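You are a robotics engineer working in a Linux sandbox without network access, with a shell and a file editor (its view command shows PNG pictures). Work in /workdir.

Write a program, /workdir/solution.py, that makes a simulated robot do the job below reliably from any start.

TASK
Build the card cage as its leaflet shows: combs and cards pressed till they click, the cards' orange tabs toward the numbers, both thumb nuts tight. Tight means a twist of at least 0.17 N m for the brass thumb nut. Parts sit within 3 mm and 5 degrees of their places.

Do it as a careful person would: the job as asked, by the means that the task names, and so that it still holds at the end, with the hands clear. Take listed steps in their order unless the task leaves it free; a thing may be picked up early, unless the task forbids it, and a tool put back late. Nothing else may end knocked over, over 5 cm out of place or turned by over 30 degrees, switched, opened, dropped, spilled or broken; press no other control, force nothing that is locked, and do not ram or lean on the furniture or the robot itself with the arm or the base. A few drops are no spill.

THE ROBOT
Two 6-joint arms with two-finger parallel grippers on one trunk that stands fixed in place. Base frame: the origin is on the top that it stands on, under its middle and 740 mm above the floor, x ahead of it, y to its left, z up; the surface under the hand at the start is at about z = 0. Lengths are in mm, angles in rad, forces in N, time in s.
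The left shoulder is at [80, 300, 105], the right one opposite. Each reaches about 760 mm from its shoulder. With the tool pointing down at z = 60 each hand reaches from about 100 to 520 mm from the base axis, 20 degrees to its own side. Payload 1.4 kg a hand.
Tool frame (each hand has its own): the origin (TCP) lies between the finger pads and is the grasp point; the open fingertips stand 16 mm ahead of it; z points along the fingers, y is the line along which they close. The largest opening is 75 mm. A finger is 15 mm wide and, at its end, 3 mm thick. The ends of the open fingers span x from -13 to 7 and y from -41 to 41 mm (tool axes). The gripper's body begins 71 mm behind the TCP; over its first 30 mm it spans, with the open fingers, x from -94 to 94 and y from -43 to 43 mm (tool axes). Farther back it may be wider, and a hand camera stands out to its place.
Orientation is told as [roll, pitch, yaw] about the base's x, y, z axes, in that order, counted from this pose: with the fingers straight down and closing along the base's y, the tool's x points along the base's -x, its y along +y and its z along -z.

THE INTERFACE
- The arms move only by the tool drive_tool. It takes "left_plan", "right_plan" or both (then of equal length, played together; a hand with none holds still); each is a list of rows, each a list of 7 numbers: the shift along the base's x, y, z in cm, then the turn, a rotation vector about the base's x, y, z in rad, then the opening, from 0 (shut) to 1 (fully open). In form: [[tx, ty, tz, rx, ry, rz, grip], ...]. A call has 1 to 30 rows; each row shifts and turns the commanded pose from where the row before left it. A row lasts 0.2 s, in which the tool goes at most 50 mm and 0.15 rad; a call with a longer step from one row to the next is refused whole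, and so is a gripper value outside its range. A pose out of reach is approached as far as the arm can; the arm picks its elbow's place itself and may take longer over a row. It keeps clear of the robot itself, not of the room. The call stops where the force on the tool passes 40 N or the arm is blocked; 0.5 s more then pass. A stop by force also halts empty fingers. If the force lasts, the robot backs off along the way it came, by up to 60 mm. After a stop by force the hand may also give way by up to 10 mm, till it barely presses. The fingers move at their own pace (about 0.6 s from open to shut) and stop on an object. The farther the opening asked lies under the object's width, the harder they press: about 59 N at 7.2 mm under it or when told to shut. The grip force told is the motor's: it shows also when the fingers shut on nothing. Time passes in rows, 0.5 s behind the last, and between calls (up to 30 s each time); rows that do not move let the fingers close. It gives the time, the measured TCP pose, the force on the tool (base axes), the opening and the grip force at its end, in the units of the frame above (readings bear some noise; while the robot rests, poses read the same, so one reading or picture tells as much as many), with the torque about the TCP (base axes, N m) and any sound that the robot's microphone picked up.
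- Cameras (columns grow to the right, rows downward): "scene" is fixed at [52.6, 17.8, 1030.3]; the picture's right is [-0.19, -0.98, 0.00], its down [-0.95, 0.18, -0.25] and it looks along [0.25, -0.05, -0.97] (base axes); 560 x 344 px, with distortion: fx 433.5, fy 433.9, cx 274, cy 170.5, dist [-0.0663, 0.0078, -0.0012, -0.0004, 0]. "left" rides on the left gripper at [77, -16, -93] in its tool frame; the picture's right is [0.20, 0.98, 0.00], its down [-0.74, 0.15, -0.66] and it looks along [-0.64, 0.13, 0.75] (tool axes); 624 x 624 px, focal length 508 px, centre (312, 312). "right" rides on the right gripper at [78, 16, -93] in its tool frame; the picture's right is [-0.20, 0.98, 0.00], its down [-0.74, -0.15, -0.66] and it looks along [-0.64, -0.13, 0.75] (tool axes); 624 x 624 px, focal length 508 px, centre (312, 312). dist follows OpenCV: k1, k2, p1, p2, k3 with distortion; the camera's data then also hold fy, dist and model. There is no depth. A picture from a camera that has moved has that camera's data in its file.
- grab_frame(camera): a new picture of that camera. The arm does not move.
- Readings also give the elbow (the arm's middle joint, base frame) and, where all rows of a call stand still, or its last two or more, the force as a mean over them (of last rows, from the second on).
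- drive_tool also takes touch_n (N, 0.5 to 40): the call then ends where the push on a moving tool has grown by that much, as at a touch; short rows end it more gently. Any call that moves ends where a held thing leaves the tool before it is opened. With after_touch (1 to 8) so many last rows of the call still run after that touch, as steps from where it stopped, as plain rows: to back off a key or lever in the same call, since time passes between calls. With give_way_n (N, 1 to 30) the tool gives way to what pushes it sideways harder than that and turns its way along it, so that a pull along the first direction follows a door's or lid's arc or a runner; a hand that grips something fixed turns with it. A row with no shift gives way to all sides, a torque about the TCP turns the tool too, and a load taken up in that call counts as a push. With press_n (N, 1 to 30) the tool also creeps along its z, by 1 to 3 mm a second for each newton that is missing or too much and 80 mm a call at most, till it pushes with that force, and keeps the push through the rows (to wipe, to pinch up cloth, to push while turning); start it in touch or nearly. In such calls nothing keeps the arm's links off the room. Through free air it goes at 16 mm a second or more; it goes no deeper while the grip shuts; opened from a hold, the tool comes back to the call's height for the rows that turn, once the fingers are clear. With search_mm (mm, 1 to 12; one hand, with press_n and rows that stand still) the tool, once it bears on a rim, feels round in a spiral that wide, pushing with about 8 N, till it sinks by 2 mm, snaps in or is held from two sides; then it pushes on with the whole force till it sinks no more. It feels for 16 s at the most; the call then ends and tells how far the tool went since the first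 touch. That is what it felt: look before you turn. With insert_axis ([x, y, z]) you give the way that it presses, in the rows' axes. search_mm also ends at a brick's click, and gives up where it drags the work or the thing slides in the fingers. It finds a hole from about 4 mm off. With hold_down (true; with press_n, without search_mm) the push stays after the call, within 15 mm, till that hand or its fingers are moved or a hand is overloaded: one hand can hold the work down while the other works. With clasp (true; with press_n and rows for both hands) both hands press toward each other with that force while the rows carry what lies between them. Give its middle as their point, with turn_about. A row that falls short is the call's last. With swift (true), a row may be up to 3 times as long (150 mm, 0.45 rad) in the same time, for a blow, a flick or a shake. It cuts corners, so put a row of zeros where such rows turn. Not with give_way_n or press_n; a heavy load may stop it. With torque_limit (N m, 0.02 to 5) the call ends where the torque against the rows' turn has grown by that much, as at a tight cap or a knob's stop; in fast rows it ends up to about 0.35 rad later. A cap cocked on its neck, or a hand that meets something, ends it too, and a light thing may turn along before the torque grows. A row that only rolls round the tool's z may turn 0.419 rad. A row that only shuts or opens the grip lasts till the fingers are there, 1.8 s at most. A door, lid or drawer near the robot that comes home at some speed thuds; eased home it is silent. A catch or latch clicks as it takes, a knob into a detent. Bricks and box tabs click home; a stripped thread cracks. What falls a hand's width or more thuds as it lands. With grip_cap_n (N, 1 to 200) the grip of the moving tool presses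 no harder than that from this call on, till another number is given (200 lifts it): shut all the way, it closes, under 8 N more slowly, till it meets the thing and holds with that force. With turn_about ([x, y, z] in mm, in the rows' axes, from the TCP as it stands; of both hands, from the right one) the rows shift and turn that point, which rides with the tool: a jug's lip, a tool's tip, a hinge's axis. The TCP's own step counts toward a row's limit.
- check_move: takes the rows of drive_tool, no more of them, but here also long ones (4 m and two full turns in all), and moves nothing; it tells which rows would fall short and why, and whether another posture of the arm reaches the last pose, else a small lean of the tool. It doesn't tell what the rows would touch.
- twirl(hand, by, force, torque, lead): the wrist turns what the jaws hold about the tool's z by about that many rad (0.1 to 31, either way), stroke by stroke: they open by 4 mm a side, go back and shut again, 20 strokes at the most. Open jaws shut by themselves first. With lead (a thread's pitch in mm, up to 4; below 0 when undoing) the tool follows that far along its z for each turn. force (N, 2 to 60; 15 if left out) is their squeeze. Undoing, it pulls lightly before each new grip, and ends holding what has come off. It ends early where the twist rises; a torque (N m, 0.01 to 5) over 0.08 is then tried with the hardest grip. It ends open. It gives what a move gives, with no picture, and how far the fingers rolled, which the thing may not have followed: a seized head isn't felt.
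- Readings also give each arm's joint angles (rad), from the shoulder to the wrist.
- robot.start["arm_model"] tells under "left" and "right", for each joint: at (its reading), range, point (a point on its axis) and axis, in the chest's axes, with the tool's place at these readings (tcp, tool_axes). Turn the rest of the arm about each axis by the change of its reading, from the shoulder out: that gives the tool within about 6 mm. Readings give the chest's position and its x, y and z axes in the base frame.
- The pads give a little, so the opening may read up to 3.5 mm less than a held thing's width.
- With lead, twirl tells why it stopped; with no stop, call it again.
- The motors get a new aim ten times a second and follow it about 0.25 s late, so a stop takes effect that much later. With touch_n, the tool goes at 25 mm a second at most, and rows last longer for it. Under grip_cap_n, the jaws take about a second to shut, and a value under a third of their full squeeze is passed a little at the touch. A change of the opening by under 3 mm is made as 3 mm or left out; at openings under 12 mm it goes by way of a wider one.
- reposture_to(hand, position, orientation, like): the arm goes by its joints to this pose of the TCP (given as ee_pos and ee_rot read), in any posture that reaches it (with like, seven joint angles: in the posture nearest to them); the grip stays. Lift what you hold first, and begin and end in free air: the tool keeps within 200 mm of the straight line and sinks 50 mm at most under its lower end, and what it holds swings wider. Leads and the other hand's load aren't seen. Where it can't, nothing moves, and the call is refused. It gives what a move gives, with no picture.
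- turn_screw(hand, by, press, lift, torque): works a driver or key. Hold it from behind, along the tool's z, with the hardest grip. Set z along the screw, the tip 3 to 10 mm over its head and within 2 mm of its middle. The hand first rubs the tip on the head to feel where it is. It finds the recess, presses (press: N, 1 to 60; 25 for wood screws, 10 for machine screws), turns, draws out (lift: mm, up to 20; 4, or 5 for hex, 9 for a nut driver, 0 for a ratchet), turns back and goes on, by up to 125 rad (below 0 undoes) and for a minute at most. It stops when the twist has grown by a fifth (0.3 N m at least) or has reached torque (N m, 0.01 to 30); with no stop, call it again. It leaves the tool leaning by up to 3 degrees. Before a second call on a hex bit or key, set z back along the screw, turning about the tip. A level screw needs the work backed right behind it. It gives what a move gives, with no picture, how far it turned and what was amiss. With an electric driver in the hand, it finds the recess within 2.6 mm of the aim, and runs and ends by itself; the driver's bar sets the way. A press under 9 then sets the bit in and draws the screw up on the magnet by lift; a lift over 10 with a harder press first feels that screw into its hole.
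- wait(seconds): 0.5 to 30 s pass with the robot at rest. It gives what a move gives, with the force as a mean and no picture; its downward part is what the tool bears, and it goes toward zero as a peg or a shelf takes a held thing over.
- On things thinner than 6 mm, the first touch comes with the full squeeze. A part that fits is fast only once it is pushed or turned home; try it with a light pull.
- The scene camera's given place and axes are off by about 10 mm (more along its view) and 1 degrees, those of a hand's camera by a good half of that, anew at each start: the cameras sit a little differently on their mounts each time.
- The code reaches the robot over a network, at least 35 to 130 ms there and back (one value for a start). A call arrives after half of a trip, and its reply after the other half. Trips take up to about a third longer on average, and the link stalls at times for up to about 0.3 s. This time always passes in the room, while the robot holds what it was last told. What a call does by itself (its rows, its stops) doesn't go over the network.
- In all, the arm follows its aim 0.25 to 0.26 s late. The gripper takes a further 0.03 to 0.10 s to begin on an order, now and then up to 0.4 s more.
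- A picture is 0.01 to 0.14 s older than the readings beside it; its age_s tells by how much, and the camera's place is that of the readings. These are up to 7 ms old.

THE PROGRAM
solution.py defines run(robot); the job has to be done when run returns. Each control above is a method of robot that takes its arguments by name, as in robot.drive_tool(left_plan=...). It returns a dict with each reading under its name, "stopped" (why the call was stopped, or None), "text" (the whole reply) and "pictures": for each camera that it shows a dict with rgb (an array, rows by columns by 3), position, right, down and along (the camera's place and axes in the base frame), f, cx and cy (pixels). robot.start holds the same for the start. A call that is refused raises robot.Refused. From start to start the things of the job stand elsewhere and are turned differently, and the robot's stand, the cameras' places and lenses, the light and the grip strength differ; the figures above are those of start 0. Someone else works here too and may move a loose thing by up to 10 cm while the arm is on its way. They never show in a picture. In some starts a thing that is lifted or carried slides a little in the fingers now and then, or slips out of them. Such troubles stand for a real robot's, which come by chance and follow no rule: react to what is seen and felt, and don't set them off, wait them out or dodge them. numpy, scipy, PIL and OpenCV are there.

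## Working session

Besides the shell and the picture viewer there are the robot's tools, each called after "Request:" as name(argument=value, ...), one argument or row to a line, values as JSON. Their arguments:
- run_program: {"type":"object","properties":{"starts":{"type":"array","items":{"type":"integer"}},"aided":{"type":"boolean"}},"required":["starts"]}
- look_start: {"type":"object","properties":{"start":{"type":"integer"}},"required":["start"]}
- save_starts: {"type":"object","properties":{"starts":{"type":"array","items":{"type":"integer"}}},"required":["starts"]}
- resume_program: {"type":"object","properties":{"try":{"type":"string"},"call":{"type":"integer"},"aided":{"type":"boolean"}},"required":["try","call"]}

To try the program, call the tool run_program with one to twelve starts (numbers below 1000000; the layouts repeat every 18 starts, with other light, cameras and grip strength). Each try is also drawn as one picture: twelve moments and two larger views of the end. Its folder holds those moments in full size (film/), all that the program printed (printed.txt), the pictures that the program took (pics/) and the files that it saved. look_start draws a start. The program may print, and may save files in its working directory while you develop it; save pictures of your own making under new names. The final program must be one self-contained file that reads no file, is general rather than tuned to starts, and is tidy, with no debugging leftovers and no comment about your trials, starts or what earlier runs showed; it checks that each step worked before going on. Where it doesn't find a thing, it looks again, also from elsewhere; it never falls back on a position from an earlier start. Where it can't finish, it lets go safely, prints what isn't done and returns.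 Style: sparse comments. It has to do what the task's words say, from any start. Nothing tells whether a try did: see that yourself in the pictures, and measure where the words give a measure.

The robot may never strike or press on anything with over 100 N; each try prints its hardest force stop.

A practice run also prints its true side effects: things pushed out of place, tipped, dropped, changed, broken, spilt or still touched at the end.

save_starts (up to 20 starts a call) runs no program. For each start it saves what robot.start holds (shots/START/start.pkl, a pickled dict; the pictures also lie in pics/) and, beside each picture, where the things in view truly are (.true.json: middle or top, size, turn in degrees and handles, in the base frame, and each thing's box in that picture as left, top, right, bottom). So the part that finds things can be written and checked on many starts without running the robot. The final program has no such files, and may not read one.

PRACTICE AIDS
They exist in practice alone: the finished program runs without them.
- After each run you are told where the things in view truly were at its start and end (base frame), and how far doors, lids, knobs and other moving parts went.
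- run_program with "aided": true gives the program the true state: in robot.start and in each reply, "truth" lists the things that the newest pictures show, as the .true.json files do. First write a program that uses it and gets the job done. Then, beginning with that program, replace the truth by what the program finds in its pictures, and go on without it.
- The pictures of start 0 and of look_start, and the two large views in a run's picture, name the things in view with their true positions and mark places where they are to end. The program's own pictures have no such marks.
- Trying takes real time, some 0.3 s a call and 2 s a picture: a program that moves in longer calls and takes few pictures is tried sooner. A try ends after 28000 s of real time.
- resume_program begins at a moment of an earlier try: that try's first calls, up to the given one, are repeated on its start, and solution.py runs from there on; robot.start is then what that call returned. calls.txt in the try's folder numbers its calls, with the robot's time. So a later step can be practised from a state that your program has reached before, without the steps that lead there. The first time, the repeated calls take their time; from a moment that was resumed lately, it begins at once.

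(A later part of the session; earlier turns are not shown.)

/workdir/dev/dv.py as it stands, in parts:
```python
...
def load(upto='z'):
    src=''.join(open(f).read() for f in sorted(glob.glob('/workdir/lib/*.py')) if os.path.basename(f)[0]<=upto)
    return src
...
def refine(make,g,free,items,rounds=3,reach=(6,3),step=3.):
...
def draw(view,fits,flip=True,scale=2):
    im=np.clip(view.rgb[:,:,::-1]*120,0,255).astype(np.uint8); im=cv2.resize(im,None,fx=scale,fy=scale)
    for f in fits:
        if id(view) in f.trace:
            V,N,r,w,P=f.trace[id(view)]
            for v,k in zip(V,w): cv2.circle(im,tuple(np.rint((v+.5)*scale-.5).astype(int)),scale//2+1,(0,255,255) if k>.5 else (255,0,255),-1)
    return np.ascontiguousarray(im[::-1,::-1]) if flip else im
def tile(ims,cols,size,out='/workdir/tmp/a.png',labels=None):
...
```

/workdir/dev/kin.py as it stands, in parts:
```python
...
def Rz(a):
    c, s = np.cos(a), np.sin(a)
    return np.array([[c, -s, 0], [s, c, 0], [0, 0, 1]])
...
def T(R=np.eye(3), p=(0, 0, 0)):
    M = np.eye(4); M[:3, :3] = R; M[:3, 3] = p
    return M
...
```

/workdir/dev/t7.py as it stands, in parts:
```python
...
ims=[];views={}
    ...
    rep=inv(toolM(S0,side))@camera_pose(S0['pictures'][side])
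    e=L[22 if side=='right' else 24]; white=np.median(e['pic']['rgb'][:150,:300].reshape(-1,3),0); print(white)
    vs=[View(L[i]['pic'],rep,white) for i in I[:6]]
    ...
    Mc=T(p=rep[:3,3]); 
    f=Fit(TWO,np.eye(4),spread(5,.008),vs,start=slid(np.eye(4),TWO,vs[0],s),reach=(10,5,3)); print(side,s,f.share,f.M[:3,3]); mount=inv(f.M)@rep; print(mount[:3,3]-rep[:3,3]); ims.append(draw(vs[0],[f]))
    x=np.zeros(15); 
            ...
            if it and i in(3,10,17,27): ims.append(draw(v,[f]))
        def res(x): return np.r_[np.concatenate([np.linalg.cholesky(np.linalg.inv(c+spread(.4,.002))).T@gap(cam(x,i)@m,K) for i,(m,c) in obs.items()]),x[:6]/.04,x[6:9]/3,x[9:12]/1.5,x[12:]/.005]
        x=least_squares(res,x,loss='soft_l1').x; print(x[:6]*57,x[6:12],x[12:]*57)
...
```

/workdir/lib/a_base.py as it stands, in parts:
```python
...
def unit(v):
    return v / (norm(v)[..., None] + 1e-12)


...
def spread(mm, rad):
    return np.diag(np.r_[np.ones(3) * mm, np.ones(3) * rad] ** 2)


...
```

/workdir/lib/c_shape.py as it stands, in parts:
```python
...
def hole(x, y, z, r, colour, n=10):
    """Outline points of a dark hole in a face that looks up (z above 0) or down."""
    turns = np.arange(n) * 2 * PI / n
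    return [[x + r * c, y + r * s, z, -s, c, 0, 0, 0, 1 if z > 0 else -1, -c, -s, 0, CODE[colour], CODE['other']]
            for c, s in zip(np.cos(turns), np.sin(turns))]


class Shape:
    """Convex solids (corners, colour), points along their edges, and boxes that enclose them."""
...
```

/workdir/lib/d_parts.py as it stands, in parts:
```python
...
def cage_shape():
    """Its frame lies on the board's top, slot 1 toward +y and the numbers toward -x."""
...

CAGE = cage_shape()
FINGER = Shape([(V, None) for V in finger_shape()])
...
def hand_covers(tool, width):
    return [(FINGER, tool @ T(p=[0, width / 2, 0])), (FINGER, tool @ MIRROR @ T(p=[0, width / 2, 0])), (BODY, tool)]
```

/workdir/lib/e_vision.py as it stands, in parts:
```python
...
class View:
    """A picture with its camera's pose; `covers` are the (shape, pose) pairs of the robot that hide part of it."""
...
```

View /workdir/tmp/a.png

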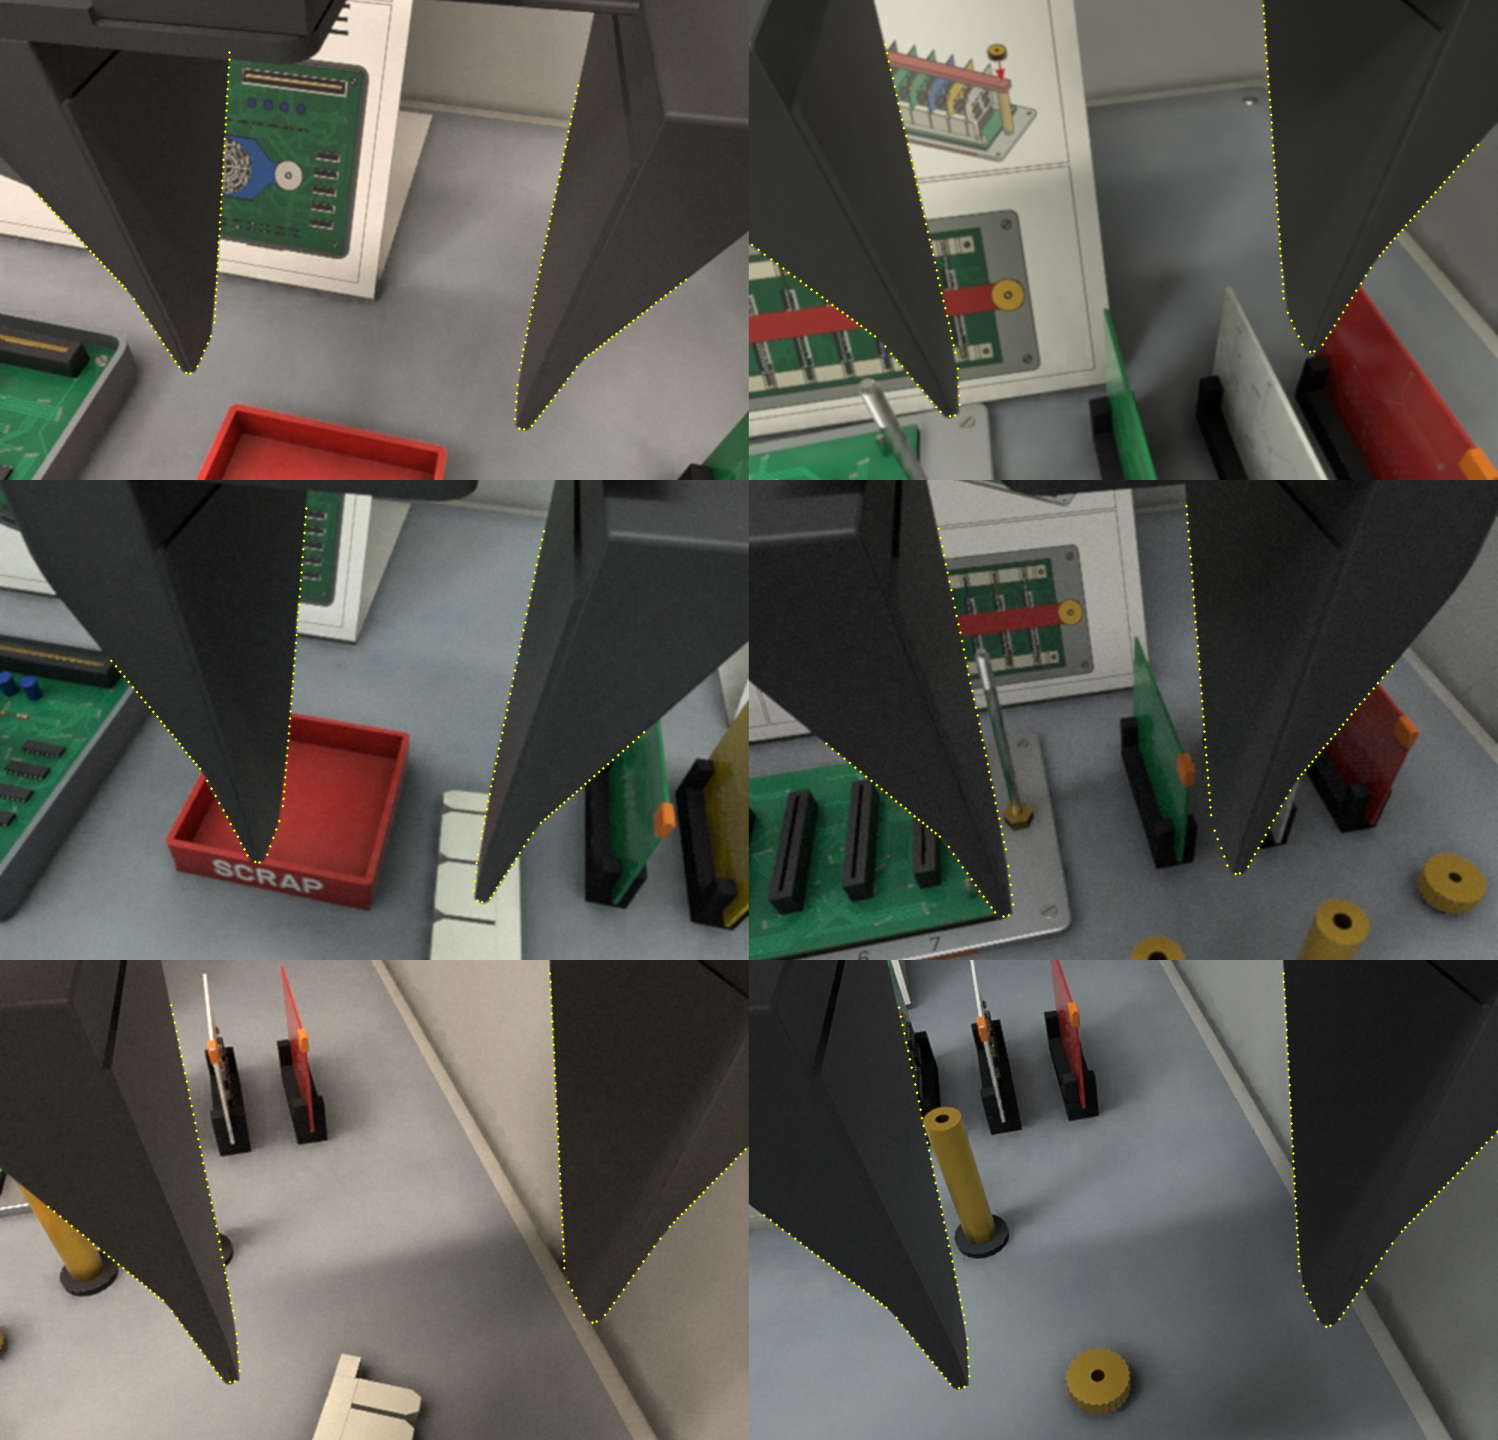

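```bash
cd /workdir; python3 - <<'E'
import re
s=open('lib/d_parts.py').read()
s=s.replace('''CAGE = cage_shape()''','''def finger_outline(width):
    """The edges of both fingers that the hand's camera sees against the background."""
    corners = np.array([[-50.95, 2.31, -35], [-6.05, -.29, 14.98], [7.11, -.29, 16], [7.11, 2.74, 16],
                        [7.05, 7.5, -10.54], [7.1, 17.66, -35]]) + [0, width / 2, 0]
    outward = np.array([[0, -1, 0], [0, -1, 0], [0, 0, 1], [0, 1, 0], [0, 1, 0]])
    marks = [[*(a + (b - a) * (k + 1) / (n + 1)) * flip, *unit(b - a) * flip, .64, 0, -.75, *out * flip, CODE['black'], 0]
             for flip in ([1, 1, 1], [1, -1, 1])
             for a, b, out, n in zip(corners, corners[1:], outward, (40, 5, 2, 12, 24)) for k in range(n)]
    return Shape([(box((-1, 1), (-1, 1), (-1, 1)), None)], marks)


CAGE = cage_shape()''')
open('lib/d_parts.py','w').write(s)
s=open('dev/t7.py').read()
s=re.sub(r"FS=.*\nTWO=.*\n","TWO=finger_outline(75)\n",s)
s=s.replace("white=np.median(e['pic']['rgb'][:150,:300].reshape(-1,3),0)","white=np.median(e['pic']['rgb'][:150,:300].reshape(-1,3),0); white=white/white.mean()*120")
s=s.replace("reach=(10,5,3)","reach=(20,14,9,5,3)").replace("x[6:9]/3","x[6:9]/10")
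open('dev/t7.py','w').write(s)
E
cd dev; python3 t7.py | grep -v '^[0-9]'; cat > t8.py <<'E'
exec(open('dv.py').read())
L=pickle.load(open('../runs/003_start0/log.pkl','rb')); VV=pickle.load(open('../tmp/v3.pkl','rb'))
V={i:View(L[i]['pic'],C,w,hand_covers(t,75)) for i,(C,w,t) in VV.items()}
K=T(p=[418,-110,14])
def comb(g):
    t,h,ln,foot,lug,slit,end,cw,ch,hy,hr,lugw=g
    S=[(box((-t,t),(-end,end),(0,foot)),'cream')]
    for s in(1,-1): S.append((box((-lugw,lugw),(s*end,s*ln),(0,lug)),'cream'))
    e=[-end-slit]+[k*28 for k in range(-3,4)]+[end+slit]
    for a,b in zip(e,e[1:]):
        S.append((np.array([[x,y,z] for x in(-t,t) for y,z in((a+slit,foot),(b-slit,foot),(a+slit,h-ch),(b-slit,h-ch),(a+slit+cw,h),(b-slit-cw,h))]),'cream'))
    return S,hole(0,hy,lug,hr,'cream')+hole(0,-hy,lug,hr,'cream')
g=[6,35,106,8,8,1.2,96,2.5,4,101.5,2,6.0]
A,B=T(Rz(np.radians(5)),[302,-95,0]),T(p=[262,-112,0])
sh=Shape(*comb(g)); vs=[V[i] for i in (1,3,10,13,14,16,17,18,19,20,27,30,32,34,35)]
cov=spread([3,3,.5],[.003,.003,.03])
A=Fit(sh,A,cov,vs,[(sh,B),(CAGE,K)]).M; B=Fit(sh,B,cov,vs,[(sh,A),(CAGE,K)]).M; print(A,B)
items=[[M,M,spread([1,1,.7],.004),[v],[(sh,O),(CAGE,K)]] for v in vs for M,O in((A,B),(B,A))]
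g=refine(comb,g,list(range(12)),items,rounds=5,step=2)
tile([draw(V[i],[it[5] for it in items]) for i in (16,18,19,30,10,34)],3,640)
E
python3 t8.py
```

```text
[123.73 120.   116.27]
left [28.  4.] 0.8825301204819277 [-2.09  5.91  7.05]
[ 1.55 -5.47 -7.57]
[-0.16  0.52 -0.17 -1.34 -0.34 -1.65] [-6.2   3.29  3.19 -0.54  0.97 -0.32] [-0.39 -0.31 -0.08]
[-0.16  0.52 -0.2  -1.31 -0.35 -1.66] [-6.13  3.33  3.02 -0.53  0.96 -0.31] [-0.4  -0.31 -0.08]
[119. 122. 119.]
right [-4. 10.] 0.8666666666666667 [-0.93 -1.18 -2.27]
[ 0.61 -0.82  1.62]
[ 0.18  0.49 -0.24 -2.91 -0.6   0.96] [-12.94   0.14   1.25  -0.82   1.34  -4.05] [ 0.34 -0.42 -0.07]
[ 0.19  0.5  -0.23 -2.96 -0.62  0.95] [-13.12   0.1    1.06  -0.82   1.3   -4.36] [ 0.34 -0.43 -0.07]
[[  1.    -0.09   0.   302.48]
 [  0.09   1.     0.   -95.42]
 [ -0.    -0.     1.     1.84]
 [  0.     0.     0.     1.  ]] [[   1.      0.01    0.    262.19]
 [  -0.01    1.     -0.   -111.66]
 [  -0.      0.      1.      1.97]
 [   0.      0.      0.      1.  ]]
0 [  6.02  35.33 106.13   7.8    8.19   1.21  96.13   2.61   4.17 101.18   1.9    6.  ] 3627 0.359 0.75
1 [  6.02  35.35 106.14   7.21   8.19   1.21  96.13   2.63   4.17 101.16   1.92   6.01] 3647 0.331 0.76
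2 [  6.03  35.34 106.15   6.14   8.19   1.21  96.13   2.64   4.14 101.16   1.92   6.01] 3650 0.329 0.76
3 [  6.03  35.34 106.15   4.4    8.19   1.21  96.13   2.65   4.14 101.15   1.92   6.01] 3679 0.33 0.76
4 [  6.03  35.35 106.14   2.11   8.19   1.21  96.13   2.65   4.14 101.15   1.92   6.01] 3733 0.345 0.76
sd [0.01 0.04 0.03 0.25 0.05 0.01 0.03 0.04 0.06 0.03 0.02 0.02]
```

View /workdir/tmp/a.png

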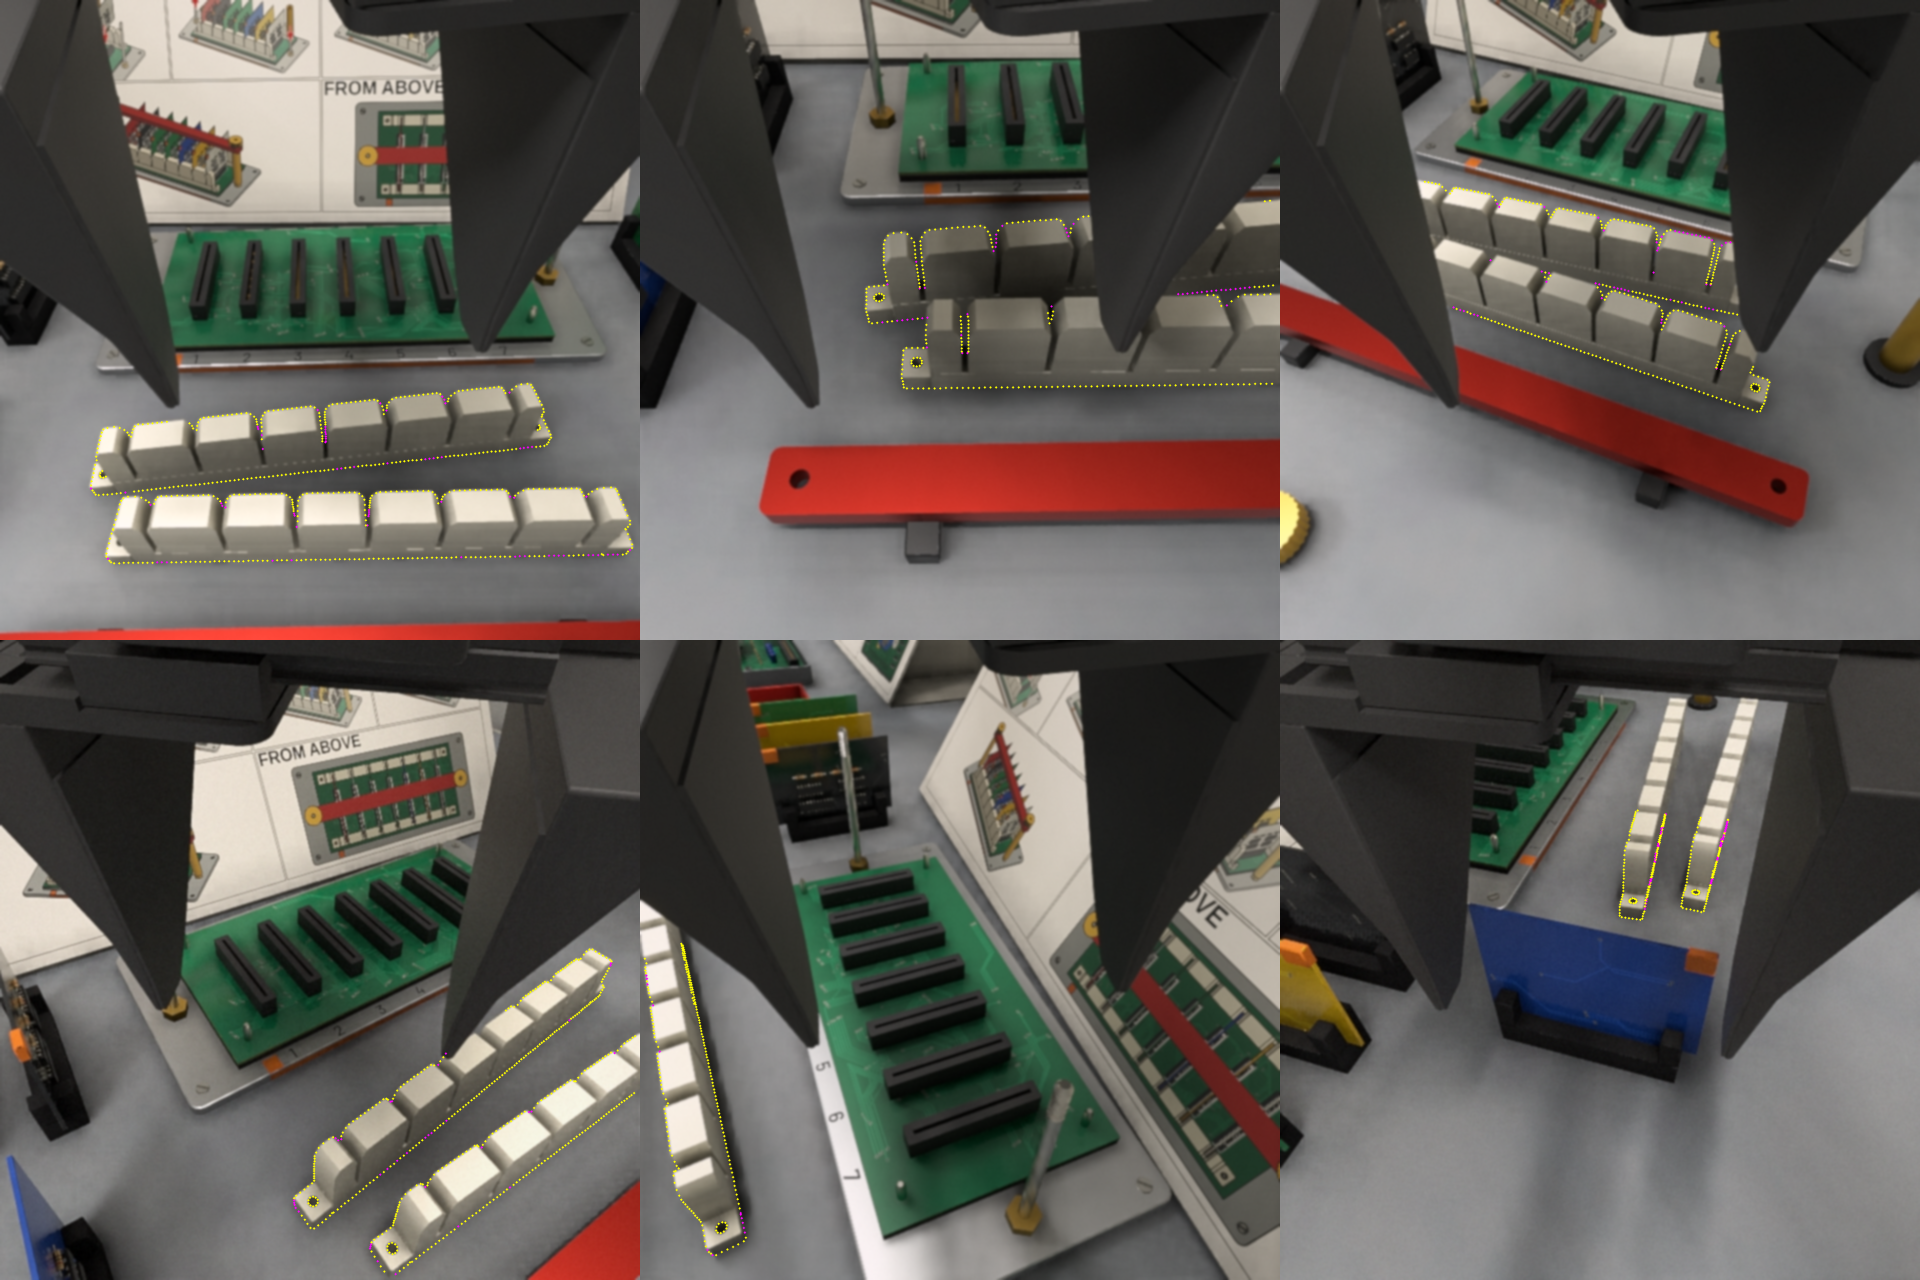

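```bash
cd /workdir/dev; sed -i 's/K=T(p=\[418,-110,14\])/K=T(p=[418,-110,11.6])/' t7.py t8.py; python3 t7.py >/dev/null; cat > t9.py <<'E'
exec(open('dv.py').read())
L=pickle.load(open('../runs/003_start0/log.pkl','rb')); VV=pickle.load(open('../tmp/v3.pkl','rb'))
V={i:View(L[i]['pic'],C,w,hand_covers(t,75)) for i,(C,w,t) in VV.items()}
K=T(p=[418,-110,11.6]); ims=[]
def go(make,g,free,poses,idx,others=lambda M:[],show=(),step=2,cov=spread([3,3,1.5],[.003,.003,.03]),rounds=4):
    sh=Shape(*make(g)); vs=[V[i] for i in idx]; items=[]
    for M in poses:
        M=Fit(sh,M,cov,vs,others(M)).M; print(M[:3,3],np.degrees(gap(M,np.eye(4))[3:]))
        items+=[[M,M,spread([.8,.8,.6],.003),[v],others(M)] for v in vs]
    g=refine(make,g,free,items,rounds=rounds,step=step)
    for i in show: ims.append(draw(V[i],[it[5] for it in items]))
    return g
print('bar')
def bar(g):
    w,l,h,hy,hr,c=g
    return [(np.array([[sx*x,sy*y,z] for sx in(1,-1) for sy in(1,-1) for x,y in((w,l-c),(w-c,l)) for z in(0,h)]),'red')],hole(0,hy,h,hr,'red')+hole(0,-hy,h,hr,'red')
go(bar,[10,134,8,124,2.5,1.5],range(6),[T(p=[217,-104,9])],(16,17,18,19,20,21,22,30,32,33,35),show=(19,))
print('nut')
def nut(g): return [(rod(0,0,g[0],(0,g[1])),'brass')],hole(0,0,g[1],g[2],'brass')
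go(nut,[12.5,13,2.],range(3),[T(p=[240,-363,0])],(20,21,22,23),show=(22,))
print('pillar')
def pil(g): return [(rod(0,0,g[0],(0,g[1])),'brass'),(rod(0,0,g[3],(-g[4],0)),'black')],hole(0,0,g[1],g[2],'brass')
go(pil,[7.5,68,2.5,12,4],range(5),[T(p=[303,-270,4]),T(p=[303,-325,4])],(0,12,17,19,20,21,22,23),show=(21,))
print('card')
def card(col):
  def f(g):
    w,h,sh,t,tl,th,tt,hx0,hx1,hw,hh,pl,ph,tx=g
    S=[(box((-w,w),(-t,t),(sh,h)),col),(box((-tx,-tx+tl),(-tt,tt),(h-th,h+.05)),'orange'),(box((hx0,hx1),(-hw,hw),(-5,hh)),'black')]
    S+=[(box(x,(-hw,hw),(hh,ph)),'black') for x in((hx0,hx0+pl),(hx1-pl,hx1))]
    return S,[]
  return f
g=[44,63,9,.8,11,9,2,-37,37,9,8,9,20,44.1]
g=go(card('blue'),g,[0,2,3,4,5,6,7,8,9,10,11,12,13],[T(p=[288,89,5])],(25,26,32,33,34,35),show=(34,35),rounds=8)
g=go(card('red'),g,[0,2,3,4,5,6,7,8,9,10,11,12,13],[T(p=[418,-391,5])],(0,21,23),show=(0,))
tile(ims,3,640)
E
python3 t9.py
```

```text
bar
[ 217.66 -104.84    8.06] [-0.17 -0.03 -0.35]
0 [  9.95 134.04   8.58 124.21   2.68   1.9 ] 967 0.336 0.91
1 [  9.95 134.34   8.64 124.49   2.71   2.  ] 988 0.267 0.93
2 [  9.95 134.34   8.65 124.5    2.72   2.01] 984 0.27 0.93
3 [  9.95 134.34   8.65 124.5    2.72   2.01] 987 0.27 0.94
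sd [0.02 0.11 0.09 0.11 0.03 0.07]
nut
[ 241.08 -365.02   -1.48] [-0.   -0.01  0.16]
0 [12.38 12.82  2.43] 92 0.436 0.73
1 [12.36 12.64  2.45] 105 0.387 0.8
2 [12.35 12.54  2.45] 108 0.416 0.82
3 [12.35 12.47  2.45] 110 0.444 0.83
sd [0.03 0.22 0.04]
pillar
[ 303.35 -270.73    3.54] [-0.24  0.19 -0.33]
[ 304.13 -326.02    3.03] [-0.32  0.11  0.24]
0 [ 7.43 68.23  2.53 12.37  3.93] 840 0.473 0.6
1 [ 7.4  68.61  2.52 12.86  3.91] 898 0.5 0.66
2 [ 7.4  68.69  2.52 12.93  3.89] 990 0.396 0.72
3 [ 7.4  68.69  2.52 12.94  3.89] 994 0.392 0.73
sd [0.01 0.07 0.02 0.03 0.09]
card
[288.07  91.33   5.15] [ 0.56  0.03 -0.83]
0 [ 43.8   63.     7.65   0.73   9.8   11.65   1.95 -37.68  37.39   8.75   9.6   10.07  20.26  43.74] 597 0.516 0.68
1 [ 43.79  63.     7.45   0.72   9.66  13.23   1.93 -37.79  37.62   8.73   9.85  10.71  20.18  43.71] 677 0.426 0.86
2 [ 43.77  63.     7.43   0.73   9.67  14.28   1.91 -37.79  37.71   8.71  10.17  11.13  20.08  43.71] 674 0.41 0.86
3 [ 43.76  63.     7.45   0.74   9.66  15.48   1.91 -37.78  37.75   8.69  10.37  11.43  20.03  43.68] 671 0.416 0.87
4 [ 43.75  63.     7.46   0.75   9.68  16.54   1.94 -37.78  37.77   8.69  10.45  11.6   20.01  43.7 ] 672 0.418 0.87
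5 [ 43.75  63.     7.47   0.75   9.65  17.43   1.93 -37.77  37.78   8.68  10.5   11.71  20.    43.67] 673 0.417 0.88
6 [ 43.75  63.     7.47   0.75   9.68  17.94   1.95 -37.77  37.78   8.68  10.5   11.79  20.    43.69] 672 0.419 0.88
7 [ 43.75  63.     7.48   0.75   9.66  18.4    1.97 -37.77  37.78   8.68  10.53  11.87  20.    43.67] 671 0.421 0.88
sd [0.04 0.15 0.02 0.19 1.53 0.05 0.07 0.06 0.03 0.67 0.99 0.17 0.18]
[ 418.74 -390.26    3.97] [0.19 0.   0.21]
0 [ 43.7   63.     6.88   0.88   9.15  18.4    1.97 -37.21  37.97   8.73   9.51  11.86  20.48  43.25] 301 0.327 0.85
1 [ 43.67  63.     6.82   0.87   9.11  18.4    1.96 -37.18  37.93   8.72   8.47  11.86  20.52  43.2 ] 312 0.199 0.83
2 [ 43.68  63.     6.82   0.87   9.09  18.4    1.96 -37.18  37.93   8.72   7.55  11.86  20.52  43.2 ] 309 0.207 0.82
3 [ 43.68  63.     6.83   0.87   9.1   18.4    1.96 -37.18  37.93   8.72   6.69  11.86  20.53  43.2 ] 313 0.209 0.83
sd [0.12 0.2  0.05 0.31 1.58 0.09 0.11 0.22 0.04 0.67 1.58 0.25 0.22]
```

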